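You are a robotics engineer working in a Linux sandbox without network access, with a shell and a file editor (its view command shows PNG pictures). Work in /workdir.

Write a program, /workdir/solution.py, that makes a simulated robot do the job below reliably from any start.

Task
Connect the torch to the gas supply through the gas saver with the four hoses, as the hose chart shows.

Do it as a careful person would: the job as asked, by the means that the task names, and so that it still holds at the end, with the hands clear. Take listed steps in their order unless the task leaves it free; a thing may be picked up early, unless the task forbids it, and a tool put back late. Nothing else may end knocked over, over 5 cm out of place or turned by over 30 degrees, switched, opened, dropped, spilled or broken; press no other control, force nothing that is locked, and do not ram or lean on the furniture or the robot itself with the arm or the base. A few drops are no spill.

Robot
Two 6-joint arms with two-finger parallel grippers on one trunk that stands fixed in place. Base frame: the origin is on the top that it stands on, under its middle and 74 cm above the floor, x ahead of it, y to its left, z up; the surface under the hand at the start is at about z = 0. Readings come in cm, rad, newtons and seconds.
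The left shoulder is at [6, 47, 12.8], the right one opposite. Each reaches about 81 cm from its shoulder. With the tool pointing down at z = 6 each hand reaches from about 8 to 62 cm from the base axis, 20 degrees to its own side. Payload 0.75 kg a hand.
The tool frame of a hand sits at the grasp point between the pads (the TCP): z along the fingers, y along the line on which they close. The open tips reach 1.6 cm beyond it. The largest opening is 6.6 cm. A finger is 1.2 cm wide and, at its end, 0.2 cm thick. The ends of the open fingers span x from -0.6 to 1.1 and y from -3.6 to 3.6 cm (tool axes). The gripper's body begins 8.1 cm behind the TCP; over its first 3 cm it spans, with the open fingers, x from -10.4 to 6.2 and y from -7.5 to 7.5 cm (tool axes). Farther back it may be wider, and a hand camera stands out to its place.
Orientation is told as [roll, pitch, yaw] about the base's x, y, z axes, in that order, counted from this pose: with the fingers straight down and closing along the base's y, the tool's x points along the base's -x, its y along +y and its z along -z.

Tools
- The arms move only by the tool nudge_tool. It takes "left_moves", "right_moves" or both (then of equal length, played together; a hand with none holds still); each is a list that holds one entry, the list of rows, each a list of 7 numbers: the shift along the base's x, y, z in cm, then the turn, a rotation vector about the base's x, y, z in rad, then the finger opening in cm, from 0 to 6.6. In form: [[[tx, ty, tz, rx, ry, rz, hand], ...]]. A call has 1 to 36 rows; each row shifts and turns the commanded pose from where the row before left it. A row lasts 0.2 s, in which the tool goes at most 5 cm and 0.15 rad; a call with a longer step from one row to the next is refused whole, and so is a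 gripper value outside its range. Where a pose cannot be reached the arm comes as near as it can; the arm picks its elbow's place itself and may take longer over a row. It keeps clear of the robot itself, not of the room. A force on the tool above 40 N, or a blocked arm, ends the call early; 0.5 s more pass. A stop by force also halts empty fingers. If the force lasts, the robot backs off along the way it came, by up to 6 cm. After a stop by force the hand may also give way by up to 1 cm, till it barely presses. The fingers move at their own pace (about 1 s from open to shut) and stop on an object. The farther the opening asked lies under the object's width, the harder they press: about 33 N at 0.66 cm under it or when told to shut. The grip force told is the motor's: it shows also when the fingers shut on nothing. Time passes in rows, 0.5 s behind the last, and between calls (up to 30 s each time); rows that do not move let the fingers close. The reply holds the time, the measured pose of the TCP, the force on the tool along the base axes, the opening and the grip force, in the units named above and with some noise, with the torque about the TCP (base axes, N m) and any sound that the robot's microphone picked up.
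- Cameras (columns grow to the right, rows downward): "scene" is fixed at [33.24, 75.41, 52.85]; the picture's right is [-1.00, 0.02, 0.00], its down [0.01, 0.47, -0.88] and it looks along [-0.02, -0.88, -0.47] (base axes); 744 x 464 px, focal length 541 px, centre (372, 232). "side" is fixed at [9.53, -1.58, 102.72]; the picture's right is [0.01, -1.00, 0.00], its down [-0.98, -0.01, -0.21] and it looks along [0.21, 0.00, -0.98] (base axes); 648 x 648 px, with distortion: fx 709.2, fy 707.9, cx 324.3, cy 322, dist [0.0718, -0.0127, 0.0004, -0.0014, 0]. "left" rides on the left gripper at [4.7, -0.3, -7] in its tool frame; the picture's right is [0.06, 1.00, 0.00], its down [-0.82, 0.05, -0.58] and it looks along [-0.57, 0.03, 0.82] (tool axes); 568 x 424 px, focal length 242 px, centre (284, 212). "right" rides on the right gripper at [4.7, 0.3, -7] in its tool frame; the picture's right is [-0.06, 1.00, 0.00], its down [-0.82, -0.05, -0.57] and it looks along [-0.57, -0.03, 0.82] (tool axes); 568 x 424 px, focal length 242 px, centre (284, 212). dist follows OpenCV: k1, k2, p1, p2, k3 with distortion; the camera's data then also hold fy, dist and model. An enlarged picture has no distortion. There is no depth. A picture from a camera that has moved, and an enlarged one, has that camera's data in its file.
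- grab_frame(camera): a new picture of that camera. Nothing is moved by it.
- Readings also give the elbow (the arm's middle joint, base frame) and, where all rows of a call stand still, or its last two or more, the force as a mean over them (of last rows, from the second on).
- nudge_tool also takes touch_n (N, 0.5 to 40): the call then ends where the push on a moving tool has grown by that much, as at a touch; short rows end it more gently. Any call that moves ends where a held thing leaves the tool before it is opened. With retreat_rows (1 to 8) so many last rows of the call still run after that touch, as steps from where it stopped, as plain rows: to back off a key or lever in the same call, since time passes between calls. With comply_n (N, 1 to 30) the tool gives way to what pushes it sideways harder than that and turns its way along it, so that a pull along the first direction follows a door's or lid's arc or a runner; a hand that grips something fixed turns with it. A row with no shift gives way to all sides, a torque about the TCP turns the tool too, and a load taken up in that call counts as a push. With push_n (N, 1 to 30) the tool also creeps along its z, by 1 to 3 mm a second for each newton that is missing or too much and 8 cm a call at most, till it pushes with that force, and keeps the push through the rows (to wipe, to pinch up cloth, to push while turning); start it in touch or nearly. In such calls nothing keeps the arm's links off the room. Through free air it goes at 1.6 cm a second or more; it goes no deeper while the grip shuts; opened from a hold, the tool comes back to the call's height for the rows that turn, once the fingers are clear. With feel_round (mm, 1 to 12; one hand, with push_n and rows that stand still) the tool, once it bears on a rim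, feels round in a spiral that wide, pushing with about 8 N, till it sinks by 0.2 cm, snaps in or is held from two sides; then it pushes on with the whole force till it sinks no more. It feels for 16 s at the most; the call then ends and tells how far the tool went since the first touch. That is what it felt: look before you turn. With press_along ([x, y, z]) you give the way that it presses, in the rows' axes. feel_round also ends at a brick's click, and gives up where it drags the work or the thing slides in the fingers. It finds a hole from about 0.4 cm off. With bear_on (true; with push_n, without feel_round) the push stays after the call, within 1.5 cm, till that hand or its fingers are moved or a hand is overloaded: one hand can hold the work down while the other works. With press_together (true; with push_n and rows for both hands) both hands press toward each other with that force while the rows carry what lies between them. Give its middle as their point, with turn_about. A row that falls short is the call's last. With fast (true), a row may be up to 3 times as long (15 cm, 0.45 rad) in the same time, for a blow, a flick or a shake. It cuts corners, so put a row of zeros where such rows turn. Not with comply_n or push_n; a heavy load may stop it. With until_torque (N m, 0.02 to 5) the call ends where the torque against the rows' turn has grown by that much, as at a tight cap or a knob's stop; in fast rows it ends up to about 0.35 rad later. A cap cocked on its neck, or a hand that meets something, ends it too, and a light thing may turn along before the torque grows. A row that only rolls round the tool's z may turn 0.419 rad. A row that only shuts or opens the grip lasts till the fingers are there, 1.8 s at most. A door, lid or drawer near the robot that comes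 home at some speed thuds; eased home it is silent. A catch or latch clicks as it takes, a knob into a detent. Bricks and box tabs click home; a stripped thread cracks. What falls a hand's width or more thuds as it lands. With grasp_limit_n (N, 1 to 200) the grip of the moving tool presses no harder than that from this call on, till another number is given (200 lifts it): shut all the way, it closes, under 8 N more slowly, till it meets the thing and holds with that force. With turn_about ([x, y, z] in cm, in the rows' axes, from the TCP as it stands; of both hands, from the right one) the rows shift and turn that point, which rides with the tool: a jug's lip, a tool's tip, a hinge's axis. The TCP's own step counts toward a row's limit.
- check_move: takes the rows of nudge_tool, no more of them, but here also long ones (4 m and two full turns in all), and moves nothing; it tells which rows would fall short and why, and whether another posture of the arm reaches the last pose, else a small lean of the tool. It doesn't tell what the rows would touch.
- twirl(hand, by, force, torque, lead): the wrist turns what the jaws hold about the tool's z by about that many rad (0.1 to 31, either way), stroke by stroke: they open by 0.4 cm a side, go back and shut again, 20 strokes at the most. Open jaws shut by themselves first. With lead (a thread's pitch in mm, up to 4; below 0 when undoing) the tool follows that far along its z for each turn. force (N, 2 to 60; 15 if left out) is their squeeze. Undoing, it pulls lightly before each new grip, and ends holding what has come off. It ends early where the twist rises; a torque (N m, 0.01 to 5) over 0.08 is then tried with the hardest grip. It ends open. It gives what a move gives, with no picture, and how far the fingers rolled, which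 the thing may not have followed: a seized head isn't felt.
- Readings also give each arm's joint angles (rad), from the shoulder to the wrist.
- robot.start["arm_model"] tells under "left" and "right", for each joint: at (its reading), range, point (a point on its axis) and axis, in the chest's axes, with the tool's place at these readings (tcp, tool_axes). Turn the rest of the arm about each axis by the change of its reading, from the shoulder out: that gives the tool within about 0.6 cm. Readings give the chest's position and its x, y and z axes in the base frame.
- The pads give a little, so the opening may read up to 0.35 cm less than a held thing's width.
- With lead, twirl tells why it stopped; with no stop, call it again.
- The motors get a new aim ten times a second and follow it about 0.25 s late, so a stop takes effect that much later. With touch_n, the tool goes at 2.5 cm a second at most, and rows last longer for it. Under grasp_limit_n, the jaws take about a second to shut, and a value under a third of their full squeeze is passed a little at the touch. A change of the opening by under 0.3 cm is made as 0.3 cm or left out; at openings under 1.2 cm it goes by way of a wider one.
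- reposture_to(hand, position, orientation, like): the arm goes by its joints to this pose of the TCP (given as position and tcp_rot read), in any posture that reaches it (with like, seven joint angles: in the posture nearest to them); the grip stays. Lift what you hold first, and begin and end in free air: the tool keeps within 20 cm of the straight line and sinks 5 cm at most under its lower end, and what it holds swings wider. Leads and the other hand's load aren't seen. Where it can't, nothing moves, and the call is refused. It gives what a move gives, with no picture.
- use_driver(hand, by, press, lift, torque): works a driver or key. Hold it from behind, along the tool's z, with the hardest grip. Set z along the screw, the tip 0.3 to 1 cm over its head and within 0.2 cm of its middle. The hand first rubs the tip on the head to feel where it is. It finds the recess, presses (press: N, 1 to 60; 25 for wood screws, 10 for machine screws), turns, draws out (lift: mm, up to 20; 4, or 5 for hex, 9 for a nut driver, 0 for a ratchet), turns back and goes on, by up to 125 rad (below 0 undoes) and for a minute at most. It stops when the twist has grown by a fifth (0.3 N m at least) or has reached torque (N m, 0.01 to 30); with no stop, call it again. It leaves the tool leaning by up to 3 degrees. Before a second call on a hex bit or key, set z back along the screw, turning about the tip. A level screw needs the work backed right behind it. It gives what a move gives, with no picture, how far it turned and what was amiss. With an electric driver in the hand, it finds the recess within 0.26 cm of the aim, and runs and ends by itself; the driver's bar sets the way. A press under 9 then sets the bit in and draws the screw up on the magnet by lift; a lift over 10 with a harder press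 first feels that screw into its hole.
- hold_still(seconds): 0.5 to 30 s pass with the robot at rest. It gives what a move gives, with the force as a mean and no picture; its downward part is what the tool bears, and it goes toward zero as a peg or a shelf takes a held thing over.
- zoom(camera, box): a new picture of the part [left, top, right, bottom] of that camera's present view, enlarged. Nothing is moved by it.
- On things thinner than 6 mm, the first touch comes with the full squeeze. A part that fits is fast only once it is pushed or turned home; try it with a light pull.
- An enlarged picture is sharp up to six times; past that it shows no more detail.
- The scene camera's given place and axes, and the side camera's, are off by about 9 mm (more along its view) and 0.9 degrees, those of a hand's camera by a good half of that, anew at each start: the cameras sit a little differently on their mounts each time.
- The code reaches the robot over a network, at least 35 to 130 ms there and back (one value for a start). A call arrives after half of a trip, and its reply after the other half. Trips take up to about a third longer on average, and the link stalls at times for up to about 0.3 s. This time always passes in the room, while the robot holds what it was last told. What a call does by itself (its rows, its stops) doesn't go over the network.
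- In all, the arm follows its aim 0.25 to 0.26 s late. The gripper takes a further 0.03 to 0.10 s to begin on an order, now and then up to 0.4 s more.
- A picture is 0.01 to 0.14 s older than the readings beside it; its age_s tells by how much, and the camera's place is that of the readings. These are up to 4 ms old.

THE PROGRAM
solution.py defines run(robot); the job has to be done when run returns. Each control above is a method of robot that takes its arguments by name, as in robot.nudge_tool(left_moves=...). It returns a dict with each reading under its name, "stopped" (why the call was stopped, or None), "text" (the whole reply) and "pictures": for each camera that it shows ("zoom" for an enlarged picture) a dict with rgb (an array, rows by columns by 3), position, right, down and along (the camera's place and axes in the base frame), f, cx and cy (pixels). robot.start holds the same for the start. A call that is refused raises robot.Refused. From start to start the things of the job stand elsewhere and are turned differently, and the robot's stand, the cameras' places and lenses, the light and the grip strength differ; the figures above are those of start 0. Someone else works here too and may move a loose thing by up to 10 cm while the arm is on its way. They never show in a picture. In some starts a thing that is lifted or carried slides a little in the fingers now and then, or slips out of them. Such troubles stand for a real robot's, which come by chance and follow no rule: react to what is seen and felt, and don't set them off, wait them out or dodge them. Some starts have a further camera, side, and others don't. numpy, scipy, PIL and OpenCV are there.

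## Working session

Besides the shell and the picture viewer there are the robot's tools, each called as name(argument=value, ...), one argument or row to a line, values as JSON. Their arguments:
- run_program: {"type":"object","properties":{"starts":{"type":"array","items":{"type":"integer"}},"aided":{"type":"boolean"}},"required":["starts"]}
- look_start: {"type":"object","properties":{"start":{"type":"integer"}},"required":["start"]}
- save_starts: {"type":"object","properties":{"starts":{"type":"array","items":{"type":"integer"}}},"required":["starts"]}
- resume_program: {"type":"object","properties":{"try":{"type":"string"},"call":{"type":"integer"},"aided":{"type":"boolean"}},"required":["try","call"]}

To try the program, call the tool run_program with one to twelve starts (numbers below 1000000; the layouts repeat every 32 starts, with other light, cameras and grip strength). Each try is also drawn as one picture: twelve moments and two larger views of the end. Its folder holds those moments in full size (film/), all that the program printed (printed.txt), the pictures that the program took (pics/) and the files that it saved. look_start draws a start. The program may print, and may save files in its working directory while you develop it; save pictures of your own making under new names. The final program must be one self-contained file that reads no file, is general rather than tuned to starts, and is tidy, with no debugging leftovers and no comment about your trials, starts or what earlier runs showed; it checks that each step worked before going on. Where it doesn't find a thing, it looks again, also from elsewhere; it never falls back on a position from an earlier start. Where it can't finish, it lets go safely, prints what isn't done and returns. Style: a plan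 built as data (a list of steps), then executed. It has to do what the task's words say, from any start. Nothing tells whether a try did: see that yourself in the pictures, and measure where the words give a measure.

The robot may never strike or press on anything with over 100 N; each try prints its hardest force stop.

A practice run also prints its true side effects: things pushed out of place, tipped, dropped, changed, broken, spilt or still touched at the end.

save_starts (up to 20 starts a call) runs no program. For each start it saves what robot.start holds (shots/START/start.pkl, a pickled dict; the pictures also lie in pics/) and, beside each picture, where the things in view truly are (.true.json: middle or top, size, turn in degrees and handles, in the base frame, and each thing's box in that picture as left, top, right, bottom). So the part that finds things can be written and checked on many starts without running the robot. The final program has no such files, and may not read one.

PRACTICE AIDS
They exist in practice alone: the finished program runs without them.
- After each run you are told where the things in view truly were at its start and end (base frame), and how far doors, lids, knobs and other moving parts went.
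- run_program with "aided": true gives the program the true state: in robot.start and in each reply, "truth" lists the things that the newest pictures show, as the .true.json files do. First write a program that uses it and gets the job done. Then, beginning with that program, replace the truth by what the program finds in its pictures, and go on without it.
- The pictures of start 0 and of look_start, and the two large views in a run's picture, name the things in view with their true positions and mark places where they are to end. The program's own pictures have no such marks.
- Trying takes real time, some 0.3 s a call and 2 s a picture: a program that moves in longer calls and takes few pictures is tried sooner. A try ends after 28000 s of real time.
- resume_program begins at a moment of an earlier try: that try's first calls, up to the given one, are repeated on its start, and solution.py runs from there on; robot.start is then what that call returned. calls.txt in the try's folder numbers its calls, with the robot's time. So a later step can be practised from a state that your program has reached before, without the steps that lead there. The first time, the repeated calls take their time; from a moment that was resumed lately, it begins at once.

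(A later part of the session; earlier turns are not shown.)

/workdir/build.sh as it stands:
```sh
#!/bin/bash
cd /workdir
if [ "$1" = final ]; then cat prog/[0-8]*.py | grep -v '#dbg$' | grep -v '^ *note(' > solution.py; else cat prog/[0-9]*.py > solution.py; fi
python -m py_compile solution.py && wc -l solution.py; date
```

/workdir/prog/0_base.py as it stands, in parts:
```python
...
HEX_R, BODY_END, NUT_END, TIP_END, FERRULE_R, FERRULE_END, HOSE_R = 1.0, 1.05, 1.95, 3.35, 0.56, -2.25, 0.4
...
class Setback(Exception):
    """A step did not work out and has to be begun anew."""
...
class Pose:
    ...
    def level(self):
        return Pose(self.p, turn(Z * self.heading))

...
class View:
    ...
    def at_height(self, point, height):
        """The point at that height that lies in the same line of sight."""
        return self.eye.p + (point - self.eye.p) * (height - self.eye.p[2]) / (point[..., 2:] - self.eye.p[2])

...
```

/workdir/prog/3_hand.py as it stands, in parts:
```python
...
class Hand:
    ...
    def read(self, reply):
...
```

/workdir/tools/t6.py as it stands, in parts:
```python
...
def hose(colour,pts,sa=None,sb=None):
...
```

View /workdir/v/a.jpg

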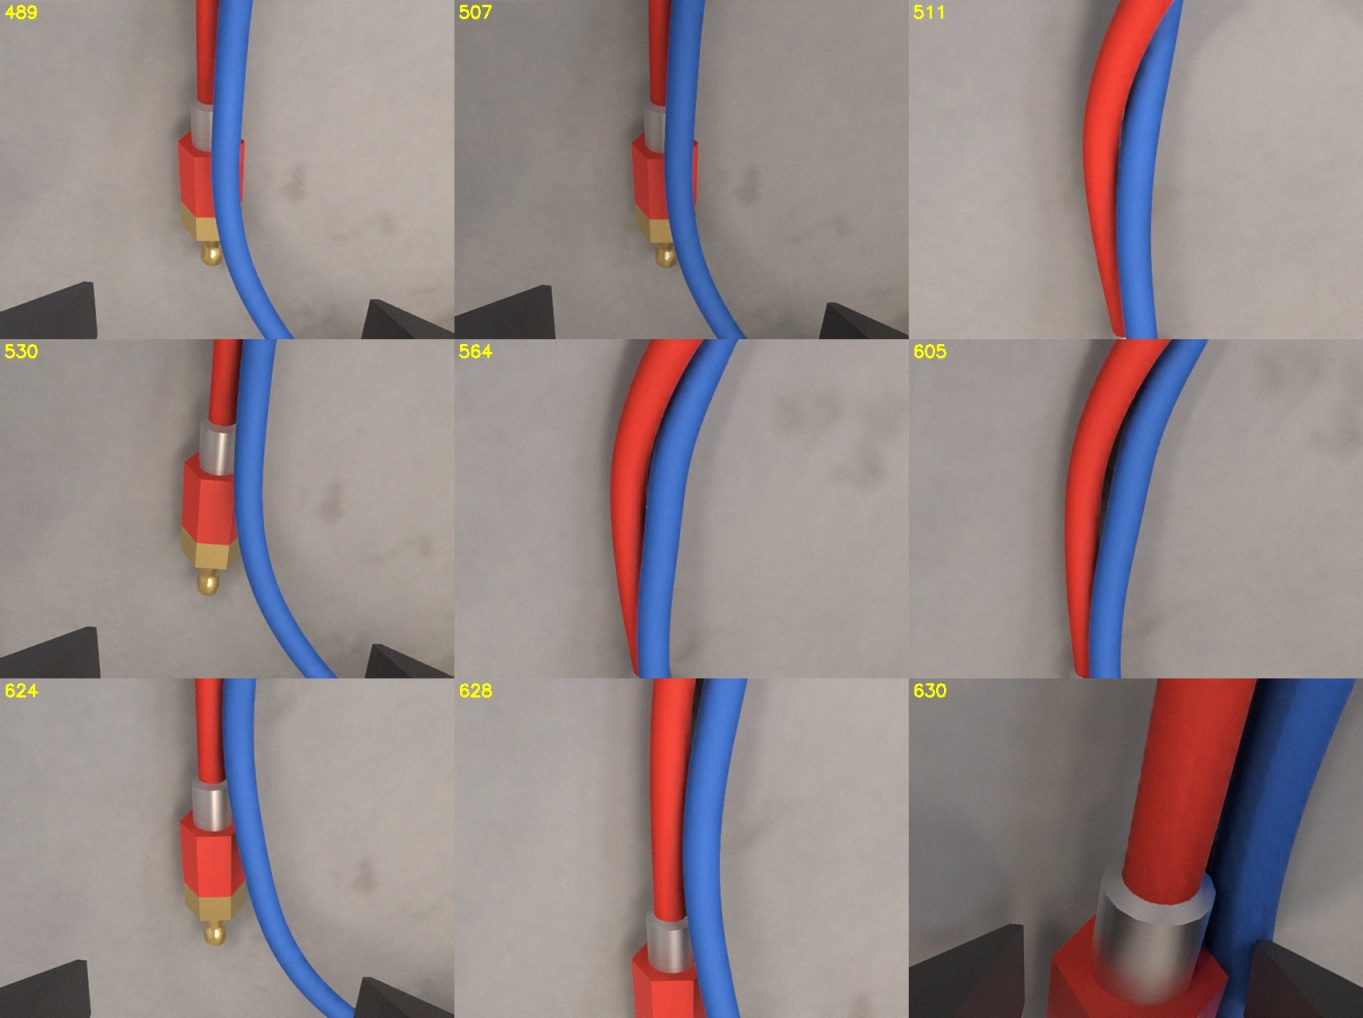

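```bash
cd /workdir && cat prog/2_fit.py
```

```text
# ---------------------------------------------------------------- measuring things by their edges

def edge(points, tangents, outward, feature):
    return np.stack(np.broadcast_arrays(points, tangents, outward, feature), 1).astype(float)


def line(a, b, count, outward, feature):
    return edge(a + np.linspace(0.12, 0.88, count)[:, None] * (b - a), unit(b - a), outward, feature)


def behind_rod(points, eye, start, end, radius):
    sight = points[:, None] + np.arange(0.05, 6, 0.1)[:, None] * unit(eye - points)[:, None]
    return ((sight[..., 0] > start) & (sight[..., 0] < end) & (np.hypot(sight[..., 1], sight[..., 2]) < radius)).any(1)


def flanks(eye, radius, start, end, count, feature):
    """The two outlines of a round rod that lies along x."""
    toward, spread = np.arctan2(eye[2], eye[1]), np.arccos(radius / norm(eye[1:]))
    limbs = [turn(X * (toward + sign * spread)) @ Y * radius for sign in (-1, 1)]
    return np.concatenate([line(limb + start * X, limb + end * X, count, limb, feature) for limb in limbs])


def hose_edges(eye, colour):
    return flanks(eye, HOSE_R, -0.9, 0.9, 14, TINT[colour])


def plug_edges(eye, colour):
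    angle = np.arange(7) * np.pi / 3
    corner = HEX_R * np.stack([0 * angle, np.cos(angle), np.sin(angle)], 1)
    normal = unit(corner[:-1] + corner[1:])
    seen = normal @ eye > HEX_R * 0.866 + 0.05
    from_behind = eye[0] < -BODY_END
    tint, rear, front, nut = TINT[colour], -BODY_END * X, BODY_END * X, NUT_END * X
    edges = []
    for k in range(6):
        a, b = corner[k], corner[k + 1]
        if seen[k]:
            edges += [line(a + front, b + front, 8, X, tint), line(a + nut, b + nut, 6, X, BRASS),
                      line(a + rear, b + rear, 8, -X, ANY if from_behind else tint)]
        elif from_behind:
            edges.append(line(a + rear, b + rear, 8, normal[k], tint))
        if seen[k] != seen[k - 1]:
            edges += [line(a + rear, a + front, 12, a, tint), line(a + front, a + nut, 4, a, BRASS)]
        elif seen[k]:
            edges.append(line(a + rear, a + front, 6, a, ANY))
    edges = np.concatenate(edges)
    return edges[~behind_rod(edges[:, 0], eye, -9, -BODY_END, FERRULE_R + 0.1)]


def socket_edges(eye, colour):
    angle = np.arange(48) * np.pi / 24
    out = np.stack([0 * angle, np.cos(angle), np.sin(angle)], 1)
    along = np.cross(X, out)
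    facing, aside, tint = out @ eye - COLLAR_R, norm(eye[1:]), TINT[colour]
    edges = [edge(out * BORE_R, along, out, -LIGHT)[::2], edge(out * RING_R, along, out, -BRASS),
             edge(out * BARREL_R + COLLAR_FRONT * X, along, out, -tint)[facing > 0.1 * aside],
             edge(out * COLLAR_R + COLLAR_BACK * X, along, out, tint)[facing > 0],
             edge(out * COLLAR_R + COLLAR_FRONT * X, along, out, tint)[(facing < 0) & (facing > -0.08 * abs(eye[0]))]]
    if aside > 1.5 * COLLAR_R:
        edges.append(flanks(eye, COLLAR_R, COLLAR_FRONT, COLLAR_BACK, 6, tint))
    return np.concatenate(edges)


def finger_edges(opening):
    edges = []
    for side in (-1, 1):
        inner = side * opening / 2
        heel, toe = np.array([0.88, inner, 1.6]), np.array([-0.167, inner, 1.6])
        edges += [line(heel, toe, 14, -side * Y, -LIGHT),
                  line(heel, np.array([1.115, inner + side, 0.0]), 14, X, -LIGHT),
                  line(toe, np.array([-0.693, inner, -1.5]), 14, -side * Y, -LIGHT)]
    return np.concatenate(edges)


def outline(view, pose, edges):
    points, tangents, outward, _ = edges.transpose(1, 0, 2)
    uv = view.project(pose.out(points))
    along = unit(view.project(pose.out(points + 0.01 * tangents)) - uv)
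    across = np.stack([-along[:, 1], along[:, 0]], 1)
    flip = ((view.project(pose.out(points + 0.01 * outward)) - uv) * across).sum(1) < 0
    return uv, along, np.where(flip[:, None], -across, across)


def slide(view, pose, model, reach, depth_reach):
    """The shift of a model, within reach, at which its outline lies best on the picture's contrasts."""
    edges = model(pose.local(view.eye.p))
    edges = edges[edges[:, 3].any(1)]
    uv, _, across = outline(view, pose, edges)
    middle = pose.out(edges[:, 0].mean(0))
    depth, centre = view.depth(middle), view.project(middle)
    step = max(1.5, 0.06 * view.f / depth)
    image = cv2.GaussianBlur(view.rgb, (0, 0), step / 2)
    span = np.arange(-1, 1.001, step * depth / (reach * view.f)) * reach * view.f / depth
    shifts = np.stack(np.meshgrid(span, span), -1).reshape(-1, 1, 2)
    size = np.abs(uv - centre).max()
    layers = int(depth_reach / depth * size / step + 0.5)
    best = (-np.inf, pose)
    for farther in np.arange(-layers, layers + 1) * depth_reach / max(layers, 1):
        at = centre + (uv - centre) * depth / (depth + farther) + shifts
        contrast = view.sample(at - step * across, image) - view.sample(at + step * across, image)
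        score = np.tanh((contrast * edges[:, 3]).sum(2) / 25).mean(1)
        k = score.argmax()
        if score[k] > best[0]:
            best = (score[k], pose.shifted(view.eye.p + view.ray(centre + shifts[k, 0]) * (depth + farther) - middle))
    return best[1]


def find_edges(view, pose, edges, reach):
    uv, along, across = outline(view, pose, edges)
    s = np.arange(-reach - 3, reach + 3.01, 0.5)
    across_edge = uv[:, None] + s[:, None] * across[:, None]
    profile = sum(view.sample(across_edge + k * along[:, None], view.rgb) for k in (-1, 0, 1)) / 3
    slope = 2 * gaussian_filter1d(profile, max(1.6, reach / 5), axis=1, order=1)
    feature = edges[:, 3]
    free = ~feature.any(1)
    strength = np.where(free[:, None], norm(slope) / 1.7, -(slope * feature[:, None]).sum(2))
    i = np.arange(len(edges))
    k = 4 + np.argmax((strength * np.exp(-0.5 * (s / reach) ** 2))[:, 4:-4], 1)
    for _ in range(2):
        k += np.where(strength[i, k + 1] > strength[i, k], 1, np.where(strength[i, k - 1] > strength[i, k], -1, 0))
    a, b, c = strength[i, k - 1], strength[i, k], strength[i, k + 1]
    offset = s[k] + 0.25 * np.clip((a - c) / np.minimum(a - 2 * b + c, -1e-6), -2, 2)
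    weight = np.clip((b * max(1, reach / 8) - 1.5) / 4, 0, 1)
    weight *= view.shows(uv) & (np.abs(offset) < reach + 0.5) & (~free | (reach < 5))
    return uv + offset[:, None] * across, across, weight


def fit(view, pose, model, reaches, stiffness, prior=None):
    """Lay a model's edges on the picture's. Gives the pose and the share of edges that were met."""
    prior, hold = prior or pose, np.square(stiffness) + 1e-3
    for reach in reaches:
        edges = model(pose.local(view.eye.p))
        if len(edges) < 12:
            return pose, 0.0
        found, across, weight = find_edges(view, pose, edges, reach)

        def miss(at):
            return ((view.project(at.out(edges[:, 0])) - found) * across).sum(1)

        for k in range(5):
            r = miss(pose)
            J = np.stack([miss(pose @ Pose(d[:3], turn(d[3:]))) - r for d in np.eye(6) * 1e-4], 1) / 1e-4
            scale = max(0.5, reach / (2 + 1.5 * k))
            w = weight / (1 + (r / scale) ** 2) ** 2 / (2 * scale) ** 2
            away = np.r_[(pose.p - prior.p) @ pose.R, turn_of(prior.R.T @ pose.R)]
            d = -np.linalg.solve(J.T @ (J * w[:, None]) + np.diag(hold), J.T @ (w * r) + hold * away)
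            pose = pose @ Pose(d[:3], turn(d[3:]))
    met = (weight > 0.3) & (np.abs(miss(pose)) < 1.3)
    return pose, float(met[edges[:, 3].any(1)].mean())


def fit_plug(view, pose, colour, reach):
    """Measures a plug that lies within reach of pose, however it is rolled."""
    model, fits = partial(plug_edges, colour=colour), []
    for roll in (0, np.pi / 6, np.pi / 12, -np.pi / 12):
        seed = slide(view, pose @ Pose(R=turn(X * roll)), model, reach, 0.6)
        fits.append(fit(view, seed, model, (12, 8, 5, 3, 3), (0, 0, 0, 3, 5, 3)))
        if fits[-1][1] > 0.8:
            break
    return max(fits, key=lambda result: result[1])


def fit_hose(view, pose, colour, reach, depth_reach):
    """Measures a piece of hose; its width in the picture tells how high it is."""
    model = partial(hose_edges, colour=colour)
    seed = slide(view, pose, model, reach, depth_reach)
    seed = seed.shifted(-pose.local(view.at_height(seed.p, pose.p[2]))[0] * pose.axis)
    piece, met = fit(view, seed, model, (8, 5, 3, 3), (30, 0, 0, 100, 10, 1))
    note('   hose fit', show(piece), met)
    if met < 0.35:
        raise Setback(f'the {colour} hose is not clear to see')
    return piece.level()


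def open_to_view(edges, eye, plug, hand, opening):
    """The edges that neither a plug nor the fingers hide; all in one frame."""
    points, from_plug = plug.local(edges[:, 0]), plug.local(eye)
    hidden = behind_rod(points, from_plug, -BODY_END, NUT_END + 0.05, HEX_R + 0.05)
    hidden |= behind_rod(points, from_plug, 0, TIP_END + 0.05, BORE_R + 0.03)
    points, from_hand = hand.local(edges[:, 0]), hand.local(eye)
    finger_front = np.array([1, 0, -0.17])
    share = (-0.44 - from_hand @ finger_front) / ((points - from_hand) @ finger_front)
    passing = from_hand + share[:, None] * (points - from_hand)
    hidden |= (np.abs(passing[:, 1]) > opening / 2 - 0.03) & (passing[:, 2] < 1.7)
    return edges[~hidden]
```

```bash
cd /workdir && cat prog/1_find.py; grep -h "hose fit" runs/0{2[6-9],3}*_start*/notes.txt | awk '{print}' | cut -c1-100 | head -120
```

```text
# ---------------------------------------------------------------- finding things by their colours

def arc(x, radius, angles):
    return np.stack([x + 0 * angles, radius * np.sin(angles), radius * np.cos(angles)], 1)


def plug_likeness(mean, colour):
    along = [-0.6, 0, 0.6]
    sides = np.minimum(*[mean(colour, grid(along, y, 0)) for y in (-0.7, 0.7)])
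    body = sides * mean(colour, grid(along, [-0.3, 0.3], 0.6))
    nut = mean('brass', grid([1.35, 1.7], [-0.6, 0, 0.6], 0.7))
    nipple = mean('brass', grid([2.7, 3.0], [-0.1, 0.1], 0.2))
    beside = mean(colour, grid(along, [-1.5, 1.5], 0))
    ferrule = mean(colour, grid([-1.6, -1.9], [-0.3, 0.3], 0.4))
    hose = mean(colour, grid([-2.9, -3.4, -3.9], [-0.2, 0, 0.2], 0))
    return body * np.sqrt(nut) * (1 - 0.4 * beside) * (1 - 0.4 * ferrule) * (0.3 + 0.55 * hose + 0.15 * nipple)


def socket_likeness(mean, colour):
    around = np.arange(12) * np.pi / 6
    collar = mean(colour, arc(0.75, COLLAR_R, np.linspace(-1.1, 1.1, 7)))
    face = arc(0, 0.75, around)
    bore = 1 - mean('light', arc(0, 0.2, around[::3])) / (mean('light', face) + 1)
    return collar * (0.25 + 0.75 * mean('brass', face)) * np.clip(bore / 0.35, 0, 1)


def hose_likeness(mean, colour):
    """A piece of hose with room for a finger on either side."""
    along = np.linspace(-1, 1, 5)
    beside = sum(mean(name, grid(along, [-1.6, -1.25, -0.9, 0.9, 1.25, 1.6], 0)) for name in COLOURS)
    return mean(colour, grid(along, [-0.3, 0, 0.3], 0)) * np.clip(1 - 2 * beside, 0, 1)


def search(view, likeness, colour, middle, reach, headings, least, coloured=0 * X):
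    """The places round middle, at its height, where the picture is like the thing, as (likeness, pose), best first."""
    places = middle + grid(*[np.arange(-r, r + 0.01, 0.2) for r in reach], 0)
    places = places[view.paint(colour, places + coloured) > 0.6] if len(places) else places
    if not len(places):
        return []

    def mean(heading, name, points):
        return view.paint(name, places[:, None] + points @ turn(Z * heading).T).mean(1)

    scores, found = np.array([likeness(partial(mean, heading), colour) for heading in headings]), []
    while scores.max() > least:
        near = norm(places - places[scores.max(0).argmax()]) < 1.8
        weight = np.maximum(scores - 0.85 * scores.max(), 0) * near
        heading = np.angle(weight.sum(1) @ np.exp(1j * np.array(headings)))
        found.append((scores.max(), Pose(weight.sum(0) @ places / weight.sum(), turn(Z * heading))))
        scores[:, near] = 0
    return found


def search_near(view, likeness, colour, pose, reach, least):
    """The thing that lies nearest to where it was expected, turned about the same way, or None."""
    found = search(view, likeness, colour, pose.p, (reach, reach), pose.heading + np.linspace(-0.6, 0.6, 9), least)
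    return min(found, key=lambda hit: norm(hit[1].p - pose.p) - 2 * hit[0], default=(0, None))[1]


def search_sockets(view, colour, middle, reach, least):
    return search(view, socket_likeness, colour, middle, reach, [0.0], least, np.array([0.75, 0, COLLAR_R]))


def search_pairs(view):
    """The pairs of a red and a blue socket in a picture from afar; the torch's knobs stand behind one such pair."""
    hits = [search_sockets(view, colour, np.array([48, 0, SOCKET_HEIGHT]), (22, 60), 0.22) for colour in COLOURS]
    pairs = [dict(zip(COLOURS, (a, b))) for (a_score, a), (b_score, b) in itertools.product(*hits)
             if a_score * b_score > 0.18 and abs((a.p - b.p)[0]) < 2.5 and 3 < abs((a.p - b.p)[1]) < 8.3]
    kept = []
    for pair in sorted(pairs, key=lambda pair: pair['red'].p[0]):
        if all(abs((pair['red'].p - other['red'].p)[1]) > 9 for other in kept):
            kept.append(pair)
    return kept


def seams(views, colour, path):
    """How much a hose's colour and shading are broken at each point of its path, as where another hose lies over it."""
    frames = [heading_along(point, way) for point, way in zip(path, np.gradient(path, axis=0))]
    lines = np.array([grid(np.linspace(-0.7, 0.7, 8), aside, 0) @ turn(Z * angle)
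                      for aside in np.linspace(-0.3, 0.3, 5) for angle in (-0.2, 0, 0.2)])
    points, breaks = np.array([frame.out(lines) for frame in frames]), []
    for view in views:
        rgb = view.sample(view.project(points), view.rgb)
        unevenness = norm(np.diff(rgb, axis=2)).sum(2) / (norm(rgb).mean(2) + 20)
        breaks.append(unevenness + 1 - view.paint(colour, points).mean(2))
    return np.min(breaks, (0, 2))


def follow_hose(views, colour, start, ends):
    """Follows a hose back from the plug at start.

    Gives (cost, path, number of the end) of the best way to each of the ends that it meets. For a plug that is
    hidden, it adds ways that just have the hose's length, with None for the end.
    """
    step, bends, length = HOSE_STEP, np.linspace(-0.36, 0.36, 9), HOSE_LENGTH[colour]
    paths, heading, cost = start.out(FERRULE_END * X)[None, None], np.array([start.heading + np.pi]), np.zeros(1)
    best, open_ended = {}, []
    for count in range(1, int(1.3 * length / step)):
        parent = np.repeat(np.arange(len(cost)), len(bends))
        bend = np.tile(bends, len(cost))
        heading = heading[parent] + bend
        way = np.stack([np.cos(heading), np.sin(heading), 0 * heading], 1)
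        at = paths[parent, -1] + step * way
        at[:, 2] = HOSE_R
        likeness = [view.paint(name, at) * (1 if name == colour else 0.75) for view in views for name in COLOURS]
        cost = cost[parent] + 1 - np.max(likeness, 0) + 5 * bend ** 2
        order = np.argsort(cost)
        cells = np.round(np.c_[at[:, :2] / 0.3, heading / 0.2])[order] @ [1e6, 1e3, 1]
        kept = order[np.sort(np.unique(cells, return_index=True)[1])[:500]]
        paths = np.concatenate([paths[parent[kept]], at[kept, None]], 1)
        heading, way, cost = heading[kept], way[kept], cost[kept]
        if count == int(0.97 * length / step):
            for k in np.flatnonzero(cost < 9):
                if all(norm(paths[k, -1] - path[-1]) > 5 for _, path, _ in open_ended):
                    open_ended.append((cost[k] + 14, paths[k], None))
        for k, end in enumerate(ends):
            miss = norm((paths[:, -1] - end.out(FERRULE_END * X))[:, :2])
            stretch = count * step / length - 1
            total = cost + 3 * miss + 3 * (1 - way @ end.axis) + (11 * stretch) ** 2 + 99 * (miss > 2)
            if total.min() < best.get(k, (25,))[0]:
                best[k] = (total.min(), paths[total.argmin()], k)
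    return [*best.values(), *open_ended]
[148]    hose fit [35.62 26.51  0.49] [ 0.  -0.1  7. ] 1.0
[150]    hose fit [36.02 26.59  0.67] [ 0.  -0.   7.9] 0.86
[358]    hose fit [31.97 28.89  0.2 ] [-0.  -0.2 -2.9] 1.0
[360]    hose fit [31.91 29.06  0.53] [-0.  -1.2 -2.5] 1.0
[559]    hose fit [ 21.09 -14.82   2.75] [ 0.  -0.  34.3] 1.0
[561]    hose fit [ 21.13 -14.78   2.93] [ 0.2 -0.7 33.1] 0.96
[589]    hose fit [ 19.71 -15.37   1.49] [ 0. -0. 25.] 0.75
[591]    hose fit [ 19.76 -15.36   1.67] [ 0.  -0.1 24.5] 0.64
[150]    hose fit [37.93  6.16  0.38] [ -0.   -0.  -13.4] 1.0
[152]    hose fit [37.81  6.11  0.78] [ -0.   -0.2 -13.8] 1.0
[424]    hose fit [ 43.25 -17.39   0.75] [ -0.   -0.1 -20.4] 0.79
[426]    hose fit [ 43.26 -17.34   0.86] [ -0.   -0.1 -21.4] 0.57
[720]    hose fit [33.07  1.57  0.59] [ 0.1 -0.3 44.6] 1.0
[722]    hose fit [33.34  1.67  0.87] [ 0.1 -0.1 42.3] 1.0
[529]    hose fit [ 33.21 -27.04   0.39] [-0.  -0.2 -8.5] 1.0
[531]    hose fit [ 33.41 -27.37   0.56] [-0.1 -0.8 -9.2] 1.0
[617]    hose fit [ 39.78 -29.85   0.08] [  0.    0.  -29.5] 1.0
[619]    hose fit [ 40.13 -29.91   0.3 ] [ -0.1  -0.5 -29.3] 0.93
[370]    hose fit [36.13 32.48  0.51] [ -0.   -0.1 -35.1] 1.0
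[372]    hose fit [36.89 32.77  0.39] [  0.    0.  -35.2] 1.0
[542]    hose fit [25.19 12.44  1.46] [  0.    0.  -87.1] 0.82
[544]    hose fit [25.52 12.29  1.3 ] [ -0.1  -0.1 -85.4] 0.61
[572]    hose fit [25.87  8.92  0.3 ] [  0.1   0.1 -59. ] 1.0
[574]    hose fit [26.13  9.29  0.69] [  0.4   0.6 -58.5] 0.96
[200]    hose fit [ 41.84 -18.03   0.45] [ -0.1  -0.2 -27.6] 1.0
[202]    hose fit [ 42.05 -18.16   0.66] [ -0.3  -1.2 -28.6] 1.0
[518]    hose fit [35.95 27.64  0.54] [ 0.  -0.1 -0.3] 1.0
[520]    hose fit [36.35 27.6   0.69] [-0.  -0.6 -1.4] 1.0
[618]    hose fit [ 32.82 -29.41   0.43] [ -0.1  -0.2 -29.3] 1.0
[620]    hose fit [ 32.87 -29.38   0.48] [ -0.1  -0.5 -28.9] 1.0
[309]    hose fit [40.06 28.61  0.22] [-0.  -0.  -8.1] 1.0
[311]    hose fit [40.42 28.77  0.52] [ 0.   0.1 -8.1] 0.89
[547]    hose fit [ 36.2  -11.61   0.2 ] [-0.   0.  35.6] 1.0
[549]    hose fit [ 36.44 -11.38   0.43] [ 0.2 -0.6 34.3] 1.0
[557]    hose fit [36.97 12.79  0.27] [ -0.1  -0.3 -26.9] 1.0
[559]    hose fit [37.26 12.82  0.42] [ -0.4  -1.6 -26.3] 1.0
[414]    hose fit [35.43 26.96  0.39] [-0.  -0.1 -6.2] 1.0
[416]    hose fit [35.81 27.07  0.53] [-0.  -0.3 -6.4] 1.0
[501]    hose fit [27.55 -7.77  0.56] [ 0.  -0.1  9.7] 1.0
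[503]    hose fit [27.55 -7.76  0.9 ] [ 0.  -0.2  9.8] 0.96
[591]    hose fit [35.29 -5.46  0.27] [ 0.1 -0.4 29.1] 1.0
[593]    hose fit [35.15 -5.49  0.65] [ 0.1 -0.4 29.2] 1.0
[248]    hose fit [ 41.1  -17.68   0.36] [ -0.   -0.2 -26.6] 1.0
[250]    hose fit [ 41.35 -17.76   0.56] [ -0.2  -0.8 -27.6] 1.0
[571]    hose fit [ 32.67 -29.53   0.3 ] [ -0.   -0.1 -31. ] 1.0
[573]    hose fit [ 32.94 -29.59   0.42] [ -0.2  -0.5 -30. ] 1.0
[465]    hose fit [31.36 28.9   0.4 ] [ 0.   0.  -1.7] 1.0
[467]    hose fit [31.63 29.06  0.64] [-0.  -0.2 -1.8] 1.0
[673]    hose fit [ 21.87 -14.56   3.42] [ 0.1 -0.5 30.3] 1.0
[675]    hose fit [ 21.91 -14.51   3.53] [ 0.3 -0.9 29.5] 0.96
[161]    hose fit [37.94  6.15  0.62] [ -0.   -0.1 -13.7] 1.0
[163]    hose fit [38.    6.08  0.82] [ -0.1  -0.4 -14.1] 1.0
[463]    hose fit [ 43.19 -17.32   0.78] [  0.    0.  -21.1] 0.75
[465]    hose fit [ 43.24 -17.27   0.89] [  0.    0.1 -22.3] 0.57
[677]    hose fit [ 31.03 -20.23   0.68] [ -0.   -0.2 -15.6] 1.0
[679]    hose fit [ 31.29 -20.23   0.8 ] [ -0.1  -0.8 -15.8] 1.0
[802]    hose fit [36.81  0.48  1.07] [ 0.1 -0.4 39.6] 1.0
[804]    hose fit [37.02  0.54  1.14] [ 0.2 -0.7 39.1] 0.93
[463]    hose fit [ 44.3  -21.9    0.68] [ 0.  -0.1 38.9] 1.0
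[465]    hose fit [ 44.   -21.86   0.96] [ 0.3 -0.8 39.7] 1.0
[455]    hose fit [36.03 22.78  0.48] [-0.  -0.2 -0.4] 1.0
[457]    hose fit [36.07 22.76  0.65] [-0.  -1.  -0.2] 1.0
[532]    hose fit [35.95 30.21  0.4 ] [-0.  -0.3 -1.1] 1.0
[534]    hose fit [35.88 30.26  0.65] [-0.  -1.2 -1. ] 1.0
[145]    hose fit [38.92 -4.63  1.06] [  0.    0.1 -19.6] 0.82
[147]    hose fit [38.59 -4.67  1.25] [  0.    0.2 -13.9] 0.68
[490]    hose fit [ 39.1  -24.17   0.64] [ 0.1 -0.3 21.2] 1.0
[492]    hose fit [ 39.39 -24.02   0.87] [ 0.3 -1.7 21.6] 1.0
[353]    hose fit [36.05 32.7   0.43] [  0.    0.  -34.2] 1.0
[355]    hose fit [36.46 33.03  0.46] [  0.    0.  -34.1] 1.0
[511]    hose fit [26.87  7.81 -2.6 ] [  0.1   0.1 -52.4] 0.79
[534]    hose fit [27.21 19.38  2.03] [ 0.1 -0.1 55.7] 1.0
[536]    hose fit [27.48 19.54  2.2 ] [ 0.6 -1.1 55. ] 1.0
[564]    hose fit [25.51  8.93 -2.97] [ -0.   -0.  -55.4] 0.86
[605]    hose fit [26.26  7.33 -2.6 ] [  0.1   0.1 -56. ] 0.79
[628]    hose fit [28.17  4.69 -1.64] [ -0.1  -0.3 -53.7] 0.86
[630]    hose fit [27.68  5.86  0.04] [  0.    0.1 -53. ] 0.14
[652]    hose fit [27.09  5.79  0.1 ] [  0.1   0.1 -58.6] 0.64
[654]    hose fit [27.55  5.84  0.54] [ -0.   -0.  -58.2] 0.29
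[97]    hose fit [22.47 24.06  0.78] [ 0.  -0.2 17.9] 1.0
[99]    hose fit [22.36 23.9   0.97] [ 0.2 -1.4 18.3] 1.0
[407]    hose fit [30.82 28.18  0.32] [ 0.  -0.   6.7] 1.0
[409]    hose fit [30.4  28.21  0.57] [ 0.1 -1.4  8.1] 1.0
[549]    hose fit [ 20.94 -14.97   2.88] [ 0.1 -0.3 33.9] 1.0
[551]    hose fit [ 20.9  -15.     3.02] [ 0.1 -0.2 34. ] 0.89
[351]    hose fit [36.04 32.53  0.52] [ -0.   -0.1 -35.5] 1.0
[353]    hose fit [36.32 33.08  0.51] [ -0.   -0.1 -34.6] 1.0
[502]    hose fit [26.63 18.44  2.1 ] [ 0.  -0.  64.1] 1.0
[504]    hose fit [26.7  18.23  2.24] [ 0.1 -0.1 63.9] 0.89
[556]    hose fit [21.69 19.03  0.73] [   0.     0.  -111.5] 0.96
[558]    hose fit [22.03 18.65  0.63] [  -0.    -0.  -107.2] 0.79
[586]    hose fit [24.97 12.62 -4.1 ] [  0.    0.1 -57.3] 0.57
[609]    hose fit [29.26  9.63 -0.65] [  0.    0.  -26.6] 0.39
[611]    hose fit [29.19 10.16 -0.52] [  0.    0.1 -33.6] 0.32
[343]    hose fit [35.86 32.57  0.49] [ -0.1  -0.2 -35.5] 1.0
[345]    hose fit [36.5  33.01  0.52] [ -0.2  -0.6 -35.7] 1.0
[500]    hose fit [26.87 20.08  2.33] [ 0.  -0.1 53.6] 1.0
[502]    hose fit [26.94 19.73  2.42] [ 0.  -0.  52.8] 0.89
[600]    hose fit [20.71 18.05  0.39] [ -0.   -0.  -85.1] 0.82
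[602]    hose fit [21.2  19.37  2.17] [  0.    0.  -85.8] 0.21
[648]    hose fit [21.16 20.74  0.7 ] [   0.1    0.  -114.6] 0.96
[650]    hose fit [21.49 20.43  0.68] [  -0.    -0.  -109.5] 0.64
[360]    hose fit [36.05 32.52  0.39] [  0.    0.1 -35.5] 1.0
[362]    hose fit [36.69 32.83  0.47] [ -0.1  -0.3 -35.8] 1.0
[512]    hose fit [27.17  6.75 -3.35] [  0.1   0.2 -49.3] 0.79
[535]    hose fit [29.18  4.05 -2.91] [  0.2   0.3 -48.3] 1.0
[558]    hose fit [28.75 21.54  2.32] [ 0.  -0.1 46.4] 1.0
[560]    hose fit [28.85 21.45  2.63] [ 0.1 -0.2 45.7] 0.89
[588]    hose fit [22.96 12.44 -0.08] [ -0.3  -0.5 -64.9] 1.0
[590]    hose fit [23.37 12.85  0.13] [ -0.3  -0.5 -64.8] 0.96
[362]    hose fit [36.16 32.5   0.53] [ -0.   -0.1 -35.7] 1.0
[364]    hose fit [36.44 33.05  0.55] [ -0.   -0.1 -34.6] 1.0
[525]    hose fit [26.69 18.11  2.06] [ 0.  -0.  65.8] 1.0
[527]    hose fit [26.87 18.06  2.26] [ 0.2 -0.4 63.6] 0.93
[579]    hose fit [21.98 18.52  0.68] [  -0.    -0.  -109.3] 0.96
[581]    hose fit [22.33 18.26  0.58] [  -0.1   -0.1 -106.2] 0.71
[374]    hose fit [31.55 28.93  0.42] [-0.  -0.  -2.5] 1.0
[376]    hose fit [31.81 29.01  0.64] [-0.  -1.1 -2.5] 1.0
[529]    hose fit [ 21.25 -15.     2.24] [ 0.1 -0.3 33.5] 1.0
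[531]    hose fit [ 21.25 -15.     2.41] [ 0.2 -0.8 33.9] 0.96
```

```bash
cd /workdir && cp -r prog prog_v5 && python - <<'E'
p='prog/2_fit.py'
s=open(p).read()
s=s.replace('''    """Measures a piece of hose; its width in the picture tells how high it is."""''','''    """Measures a piece of hose. Its width tells how high it is; one that is partly hidden seems to lie too low."""''')
s=s.replace('''        raise Setback(f'the {colour} hose is not clear to see')
    return piece.level()''','''        raise Setback(f'the {colour} hose is not clear to see')
    return Pose(view.at_height(piece.p, HOSE_R) if piece.p[2] < -0.3 else piece.p, piece.R).level()''')
open(p,'w').write(s)
E
./build.sh && python -c "print([(s,s%32) for s in (41000,41992,42984,43976,44968,45960)])"
```

```text
1483 solution.py
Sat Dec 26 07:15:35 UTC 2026
[(41000, 8), (41992, 8), (42984, 8), (43976, 8), (44968, 8), (45960, 8)]
```

run_program(
  starts=[41000,41992,42984,43976,44968,45960],
)

```text
start 41000: the program ran to its end; ended at 873 s after 612 calls; force stops 0; side effects: none; picture: runs/032_start41000/film.png
truly, at the start (base frame, cm): blue hose middle [24.8, 19.7, 0.7]; blue hose plug middle [40.0, 30.3, 0.9], turned -98.0 degrees; blue hose plug middle [34.1, 3.5, 0.9], turned -106.0 degrees; red hose middle [22.7, 15.5, 0.8]; red hose plug middle [30.5, 24.5, 0.9], turned -76.0 degrees; red hose plug middle [32.9, 10.8, 0.9], turned -74.0 degrees; blue hose middle [22.7, -23.8, 0.5]; blue hose plug middle [32.6, -8.9, 0.9], turned -79.0 degrees; blue hose plug middle [37.4, -34.0, 0.9], turned -79.0 degrees; red hose middle [29.5, -16.3, 1.3]; red hose plug middle [40.0, -9.8, 0.9], turned -100.0 degrees; red hose plug middle [37.5, -24.1, 0.9], turned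 -100.0 degrees; hose chart middle [61.2, -7.5, 14.8], turned -89.0 degrees
truly, at the end (base frame, cm): blue hose middle [30.0, 16.4, 2.2]; blue hose plug middle [42.3, 29.5, 4.5], turned -90.0 degrees; blue hose plug middle [42.3, 3.0, 4.5], turned -90.0 degrees; red hose middle [33.0, 16.3, 3.7]; red hose plug middle [42.3, 23.5, 4.5], turned -90.0 degrees; red hose plug middle [42.3, 9.0, 4.5], turned -91.0 degrees; blue hose middle [30.0, -19.8, 2.3]; blue hose plug middle [42.3, -7.0, 4.5], turned -90.0 degrees; blue hose plug middle [42.3, -32.5, 4.5], turned -90.0 degrees; red hose middle [33.1, -21.1, 4.7]; red hose plug middle [42.3, -13.0, 4.5], turned -90.0 degrees; red hose plug middle [42.3, -27.5, 4.5], turned -90.0 degrees; scrap tray middle [28.0, 49.0, 1.5], turned -90.0 degrees; hose chart middle [61.2, -7.5, 14.8], turned -89.0 degrees
Could not yet plug a hose into the blue socket of the supply: its plug had to be drawn clear first.
Could not yet plug a hose into the red socket of the gas saver IN: its plug had to be drawn clear first.
The four hoses are connected and all plugs are latched.

start 41992: the program ran to its end; ended at 921 s after 626 calls; force stops 0; side effects: none; picture: runs/032_start41992/film.png
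truly, at the start (base frame, cm): blue hose middle [24.8, 19.7, 0.7]; blue hose plug middle [40.0, 30.3, 0.9], turned -98.0 degrees; blue hose plug middle [34.1, 3.5, 0.9], turned -106.0 degrees; red hose middle [22.7, 15.5, 0.8]; red hose plug middle [30.5, 24.5, 0.9], turned -76.0 degrees; red hose plug middle [32.9, 10.8, 0.9], turned -74.0 degrees; blue hose middle [22.7, -23.8, 0.5]; blue hose plug middle [32.6, -8.9, 0.9], turned -79.0 degrees; blue hose plug middle [37.5, -33.9, 0.9], turned -79.0 degrees; red hose middle [29.5, -16.3, 1.3]; red hose plug middle [40.0, -9.8, 0.9], turned -100.0 degrees; red hose plug middle [37.5, -24.1, 0.9], turned -100.0 degrees; hose chart middle [61.2, -7.5, 14.8], turned -89.0 degrees
truly, at the end (base frame, cm): blue hose middle [31.0, 18.6, 2.8]; blue hose plug middle [42.3, 29.5, 4.5], turned -91.0 degrees; blue hose plug middle [42.3, 3.0, 4.5], turned -90.0 degrees; red hose middle [33.0, 16.3, 3.6]; red hose plug middle [42.3, 23.5, 4.5], turned -90.0 degrees; red hose plug middle [42.2, 9.1, 4.5], turned -91.0 degrees; blue hose middle [30.0, -19.8, 2.3]; blue hose plug middle [42.3, -7.0, 4.5], turned -89.0 degrees; blue hose plug middle [42.3, -32.5, 4.5], turned -90.0 degrees; red hose middle [33.1, -21.1, 4.6]; red hose plug middle [42.3, -13.0, 4.5], turned -90.0 degrees; red hose plug middle [42.3, -27.5, 4.5], turned -90.0 degrees; scrap tray middle [28.0, 49.0, 1.5], turned -90.0 degrees; hose chart middle [61.2, -7.5, 14.8], turned -89.0 degrees
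Could not yet plug a hose into the blue socket of the supply: its plug had to be drawn clear first.
Could not yet plug a hose into the red socket of the gas saver IN: the red plug is not where it was seen.
Could not yet plug a hose into the red socket of the gas saver IN: its plug had to be drawn clear first.
The four hoses are connected and all plugs are latched.

start 42984: the program ran to its end; ended at 929 s after 620 calls; force stops 0; side effects: none; picture: runs/032_start42984/film.png
truly, at the start (base frame, cm): blue hose middle [24.8, 19.7, 0.7]; blue hose plug middle [40.0, 30.3, 0.9], turned -98.0 degrees; blue hose plug middle [34.1, 3.5, 0.9], turned -106.0 degrees; red hose middle [22.7, 15.5, 0.8]; red hose plug middle [30.5, 24.5, 0.9], turned -76.0 degrees; red hose plug middle [32.9, 10.8, 0.9], turned -74.0 degrees; blue hose middle [22.7, -23.8, 0.5]; blue hose plug middle [32.6, -8.9, 0.9], turned -79.0 degrees; blue hose plug middle [37.5, -33.9, 0.9], turned -79.0 degrees; red hose middle [29.5, -16.3, 1.3]; red hose plug middle [40.0, -9.8, 0.9], turned -100.0 degrees; red hose plug middle [37.5, -24.1, 0.9], turned -100.0 degrees; hose chart middle [61.2, -7.5, 14.8], turned -89.0 degrees; scrap tray middle [28.0, 49.0, 1.5], turned -90.0 degrees
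truly, at the end (base frame, cm): blue hose middle [30.5, 18.8, 2.7]; blue hose plug middle [42.1, 29.6, 4.5], turned -91.0 degrees; blue hose plug middle [42.3, 3.1, 4.5], turned -91.0 degrees; red hose middle [33.1, 15.6, 3.8]; red hose plug middle [42.3, 23.5, 4.5], turned -89.0 degrees; red hose plug middle [42.3, 9.0, 4.5], turned -89.0 degrees; blue hose middle [30.0, -19.7, 2.3]; blue hose plug middle [42.2, -7.0, 4.5], turned -89.0 degrees; blue hose plug middle [42.3, -32.5, 4.5], turned -90.0 degrees; red hose middle [33.1, -21.0, 4.7]; red hose plug middle [42.3, -13.0, 4.5], turned -90.0 degrees; red hose plug middle [42.3, -27.5, 4.5], turned -90.0 degrees; scrap tray middle [28.0, 49.0, 1.5], turned -90.0 degrees; brown diaphragm middle [36.0, 60.0, 0.9], turned -90.0 degrees; new diaphragm middle [19.0, 60.0, 0.9], turned -90.0 degrees; hose chart middle [61.2, -7.5, 14.8], turned -89.0 degrees
Could not yet plug a hose into the blue socket of the supply: its plug had to be drawn clear first.
Could not yet plug a hose into the blue socket of the gas saver IN: its plug had to be drawn clear first.
The four hoses are connected and all plugs are latched.

start 43976: the program ran to its end; ended at 1009 s after 693 calls; force stops 0; side effects: none; picture: runs/032_start43976/film.png
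truly, at the start (base frame, cm): blue hose middle [24.8, 19.7, 0.7]; blue hose plug middle [40.0, 30.3, 0.9], turned -98.0 degrees; blue hose plug middle [34.1, 3.5, 0.9], turned -106.0 degrees; red hose middle [22.7, 15.5, 0.8]; red hose plug middle [30.5, 24.5, 0.9], turned -76.0 degrees; red hose plug middle [32.9, 10.8, 0.9], turned -74.0 degrees; blue hose middle [22.7, -23.8, 0.5]; blue hose plug middle [32.6, -8.9, 0.9], turned -79.0 degrees; blue hose plug middle [37.4, -34.0, 0.9], turned -79.0 degrees; red hose middle [29.5, -16.3, 1.3]; red hose plug middle [40.0, -9.8, 0.9], turned -100.0 degrees; red hose plug middle [37.5, -24.1, 0.9], turned -100.0 degrees; hose chart middle [61.2, -7.5, 14.8], turned -89.0 degrees
truly, at the end (base frame, cm): blue hose middle [29.9, 16.2, 2.3]; blue hose plug middle [42.3, 29.5, 4.5], turned -90.0 degrees; blue hose plug middle [42.2, 3.1, 4.5], turned -91.0 degrees; red hose middle [33.0, 16.3, 3.9]; red hose plug middle [42.3, 23.5, 4.5], turned -90.0 degrees; red hose plug middle [42.3, 9.0, 4.5], turned -90.0 degrees; blue hose middle [30.1, -19.8, 2.3]; blue hose plug middle [42.3, -7.0, 4.5], turned -90.0 degrees; blue hose plug middle [42.3, -32.5, 4.5], turned -90.0 degrees; red hose middle [33.1, -21.1, 4.6]; red hose plug middle [42.3, -13.0, 4.5], turned -90.0 degrees; red hose plug middle [42.3, -27.5, 4.5], turned -90.0 degrees; scrap tray middle [28.0, 49.0, 1.5], turned -90.0 degrees; hose chart middle [61.2, -7.5, 14.8], turned -89.0 degrees
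Could not yet plug a hose into the blue socket of the supply: its plug had to be drawn clear first.
Could not yet plug a hose into the blue socket of the gas saver IN: its plug had to be drawn clear first.
Could not yet plug a hose into the blue socket of the gas saver IN: its plug had to be drawn clear first.
Could not yet plug a hose into the blue socket of the gas saver IN: its plug had to be drawn clear first.
The four hoses are connected and all plugs are latched.

start 44968: the program ran to its end; ended at 1250 s after 865 calls; force stops 0; side effects: none; picture: runs/032_start44968/film.png
truly, at the start (base frame, cm): blue hose middle [24.8, 19.7, 0.7]; blue hose plug middle [40.0, 30.3, 0.9], turned -98.0 degrees; blue hose plug middle [34.1, 3.5, 0.9], turned -106.0 degrees; red hose middle [22.7, 15.5, 0.8]; red hose plug middle [30.5, 24.5, 0.9], turned -76.0 degrees; red hose plug middle [32.9, 10.8, 0.9], turned -74.0 degrees; blue hose middle [22.7, -23.8, 0.5]; blue hose plug middle [32.6, -8.9, 0.9], turned -79.0 degrees; blue hose plug middle [37.4, -34.0, 0.9], turned -79.0 degrees; red hose middle [29.5, -16.3, 1.3]; red hose plug middle [40.0, -9.8, 0.9], turned -100.0 degrees; red hose plug middle [37.5, -24.1, 0.9], turned -100.0 degrees; hose chart middle [61.2, -7.5, 14.8], turned -89.0 degrees
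truly, at the end (base frame, cm): blue hose middle [30.9, 13.6, 2.9]; blue hose plug middle [42.3, 29.5, 4.5], turned -90.0 degrees; blue hose plug middle [42.2, 3.0, 4.5], turned -90.0 degrees; red hose middle [33.0, 16.7, 3.2]; red hose plug middle [42.2, 23.5, 4.5], turned -91.0 degrees; red hose plug middle [42.3, 9.1, 4.5], turned -91.0 degrees; blue hose middle [30.0, -19.8, 2.3]; blue hose plug middle [42.3, -7.0, 4.5], turned -90.0 degrees; blue hose plug middle [42.3, -32.5, 4.5], turned -90.0 degrees; red hose middle [33.1, -21.1, 4.6]; red hose plug middle [42.3, -13.0, 4.5], turned -90.0 degrees; red hose plug middle [42.2, -27.5, 4.5], turned -90.0 degrees; scrap tray middle [28.0, 49.0, 1.5], turned -90.0 degrees; hose chart middle [61.2, -7.5, 14.8], turned -89.0 degrees
Could not yet plug a hose into the blue socket of the supply: its plug had to be drawn clear first.
Could not yet plug a hose into the red socket of the gas saver IN: the red hose is not clear to see.
Could not yet plug a hose into the red socket of the gas saver IN: the red hose is not seen.
Could not yet plug a hose into the red socket of the gas saver IN: its plug had to be drawn clear first.
Could not yet plug a hose into the red socket of the gas saver IN: the red hose is not clear to see.
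Could not yet plug a hose into the red socket of the gas saver IN: the red hose is not clear to see.
Could not yet plug a hose into the red socket of the gas saver IN: its plug had to be drawn clear first.
The four hoses are connected and all plugs are latched.

start 45960: the program ran to its end; ended at 1049 s after 692 calls; force stops 0; side effects: none; picture: runs/032_start45960/film.png
truly, at the start (base frame, cm): blue hose middle [24.8, 19.7, 0.7]; blue hose plug middle [40.0, 30.3, 0.9], turned -98.0 degrees; blue hose plug middle [34.1, 3.5, 0.9], turned -106.0 degrees; red hose middle [22.7, 15.5, 0.8]; red hose plug middle [30.5, 24.5, 0.9], turned -76.0 degrees; red hose plug middle [32.9, 10.8, 0.9], turned -74.0 degrees; blue hose middle [22.7, -23.8, 0.5]; blue hose plug middle [32.6, -8.9, 0.9], turned -79.0 degrees; blue hose plug middle [37.5, -33.9, 0.9], turned -79.0 degrees; red hose middle [29.5, -16.3, 1.3]; red hose plug middle [40.0, -9.8, 0.9], turned -100.0 degrees; red hose plug middle [37.5, -24.1, 0.9], turned -100.0 degrees; hose chart middle [61.2, -7.5, 14.8], turned -89.0 degrees
truly, at the end (base frame, cm): blue hose middle [30.0, 16.4, 2.2]; blue hose plug middle [42.3, 29.5, 4.5], turned -90.0 degrees; blue hose plug middle [42.2, 3.1, 4.5], turned -91.0 degrees; red hose middle [33.1, 16.3, 3.6]; red hose plug middle [42.2, 23.6, 4.5], turned -91.0 degrees; red hose plug middle [42.2, 9.1, 4.5], turned -91.0 degrees; blue hose middle [30.0, -19.8, 2.3]; blue hose plug middle [42.2, -7.0, 4.5], turned -89.0 degrees; blue hose plug middle [42.3, -32.5, 4.5], turned -90.0 degrees; red hose middle [33.1, -21.1, 4.7]; red hose plug middle [42.3, -13.0, 4.5], turned -90.0 degrees; red hose plug middle [42.3,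 -27.5, 4.5], turned -90.0 degrees; scrap tray middle [28.0, 49.0, 1.5], turned -90.0 degrees; hose chart middle [61.2, -7.5, 14.8], turned -89.0 degrees
Could not yet plug a hose into the blue socket of the supply: its plug had to be drawn clear first.
Could not yet plug a hose into the red socket of the gas saver IN: its plug had to be drawn clear first.
Could not yet plug a hose into the red socket of the gas saver IN: the red hose is not clear to see.
Could not yet plug a hose into the red socket of the gas saver IN: its plug had to be drawn clear first.
Could not yet plug a hose into the red socket of the gas saver IN: its plug had to be drawn clear first.
The four hoses are connected and all plugs are latched.
```

```bash
cd /workdir && grep -E "RESULT|DEPTH|inspect|heard" runs/032_start42984/notes.txt | cut -c1-150 | tail -42; echo; for r in runs/03[12]_start*; do echo $r $(grep -c "RESULT.*True" $r/notes.txt) $(grep -c "RESULT.*False" $r/notes.txt) $(grep DEPTH $r/notes.txt | tail -8 | awk '{print $3}'); done
```

```text
[178]    inspect the red socket of the supply 0.79 [ 0.26 -0.16  0.  ]
[178]    DEPTH 1.43 [0.03 0.01 0.  ] [-0.01  0.    0.05]
[225]       * 307.1 ['head pan, tilt: [0.098, 0.922]', 'heard: snap']
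[226] RESULT the blue socket of the gas saver OUT True [ 1.36 -0.04 -0.04]
[230]    inspect the blue socket of the gas saver OUT 0.78 [ 0.27 -0.06  0.02]
[230]    DEPTH 1.37 [-0.03 -0.02  0.  ] [-0.02 -0.02 -0.01]
[276]       * 386.9 ['head pan, tilt: [0.098, 0.922]', 'heard: snap']
[277] RESULT the red socket of the torch True [1.31 0.02 0.11]
[281]    inspect the red socket of the torch 0.85 [ 0.29 -0.03  0.06]
[281]    DEPTH 1.45 [ 0.05 -0.    0.  ] [-0.02  0.01  0.08]
[326]       * 464.1 ['head pan, tilt: [0.098, 0.922]', 'heard: snap']
[327] RESULT the blue socket of the torch True [1.3  0.02 0.14]
[331]    inspect the blue socket of the torch 0.8 [ 0.29 -0.06  0.06]
[331]    DEPTH 1.42 [ 0.02 -0.    0.  ] [-0.01 -0.    0.03]
[405]       * 585.4 ['head pan, tilt: [0.098, 0.922]', 'heard: snap']
[406] RESULT the blue socket of the supply True [1.4  0.05 0.11]
[410]    inspect the blue socket of the supply 0.79 [ 0.24 -0.18 -0.02]
[410]    DEPTH 1.43 [0.03 0.01 0.  ] [-0.01  0.01  0.04]
[460]       * 673.5 ['head pan, tilt: [0.098, 0.922]', 'heard: snap']
[461] RESULT the red socket of the gas saver IN True [1.46 0.08 0.13]
[465]    inspect the red socket of the gas saver IN 0.85 [ 0.27 -0.1   0.02]
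[465]    DEPTH 1.43 [0.03 0.01 0.  ] [0.01 0.01 0.02]
[573]       * 858.7 ['head pan, tilt: [0.098, 0.922]', 'heard: snap']
[574] RESULT the blue socket of the gas saver IN True [ 1.47  0.09 -0.01]
[578]    inspect the blue socket of the gas saver IN 0.81 [ 0.25 -0.04  0.02]
[578]    DEPTH 1.44 [0.04 0.03 0.  ] [0.01 0.02 0.03]
[596]    inspect the red socket of the supply 0.79 [ 0.25 -0.01  0.04]
[596]    DEPTH 1.42 [ 0.02 -0.01 -0.  ] [-0.03 -0.01  0.05]
[599]    inspect the blue socket of the supply 0.9 [0.1  0.09 0.03]
[599]    DEPTH 1.26 [-0.14  0.03  0.  ] [-0.16  0.03  0.02]
[602]    inspect the red socket of the gas saver IN 0.8 [ 0.24  0.04 -0.07]
[602]    DEPTH 1.39 [-0.01  0.01  0.  ] [-0.01  0.01 -0.  ]
[605]    inspect the blue socket of the gas saver IN 0.81 [0.27 0.07 0.07]
[605]    DEPTH 1.44 [0.04 0.03 0.  ] [0.   0.03 0.04]
[609]    inspect the red socket of the gas saver OUT 0.77 [ 0.32 -0.01 -0.04]
[609]    DEPTH 1.43 [ 0.03  0.   -0.  ] [ 0.04  0.   -0.01]
[612]    inspect the blue socket of the gas saver OUT 0.46 [ 0.56 -0.05  0.08]
[612]    DEPTH 1.97 [ 0.57 -0.    0.  ] [0.34 0.   0.21]
[615]    inspect the red socket of the torch 0.85 [0.22 0.02 0.04]
[615]    DEPTH 1.5 [ 0.1  -0.01  0.  ] [-0.1   0.    0.19]
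[618]    inspect the blue socket of the torch 0.79 [0.28 0.   0.04]
[618]    DEPTH 1.42 [ 0.02 -0.01  0.  ] [-0.02 -0.    0.04]

runs/031_start17000 8 0 1.4 1.42 1.39 1.32 1.41 1.43 1.42 1.42
runs/031_start21954 8 0 1.43 1.43 1.4 1.35 1.35 1.43 1.39 1.4
runs/031_start28808 8 0 1.37 1.42 1.42 1.37 1.43 1.38 1.4 1.41
runs/031_start29800 8 0 1.25 1.42 1.39 1.36 1.43 1.39 1.42 1.36
runs/031_start30792 8 0 1.4 1.43 1.4 1.37 1.43 1.38 1.53 1.33
runs/031_start31784 8 0 1.4 1.41 1.39 1.34 1.4 1.36 1.42 1.43
runs/031_start33762 8 0 1.51 1.42 1.43 1.37 1.34 1.4 1.41 1.53
runs/031_start34754 8 0 1.42 1.44 1.41 1.41 1.32 1.42 1.4 1.4
runs/031_start36739 8 0 1.42 1.43 1.41 1.41 1.41 1.38 1.41 1.42
runs/031_start37728 8 0 1.39 1.43 1.4 1.41 1.38 1.44 1.4 1.41
runs/032_start41000 8 0 1.41 1.42 1.41 1.4 1.43 1.41 1.41 1.42
runs/032_start41992 8 0 1.41 1.41 1.31 1.39 1.42 1.4 1.42 1.42
runs/032_start42984 8 0 1.42 1.26 1.39 1.44 1.43 1.97 1.5 1.42
runs/032_start43976 8 0 1.43 1.38 1.55 1.39 1.39 1.44 1.52 1.42
runs/032_start44968 8 0 1.35 1.42 1.41 1.28 1.43 1.43 1.35 1.43
runs/032_start45960 8 0 1.37 1.4 1.39 1.35 1.43 1.39 1.4 1.41
```

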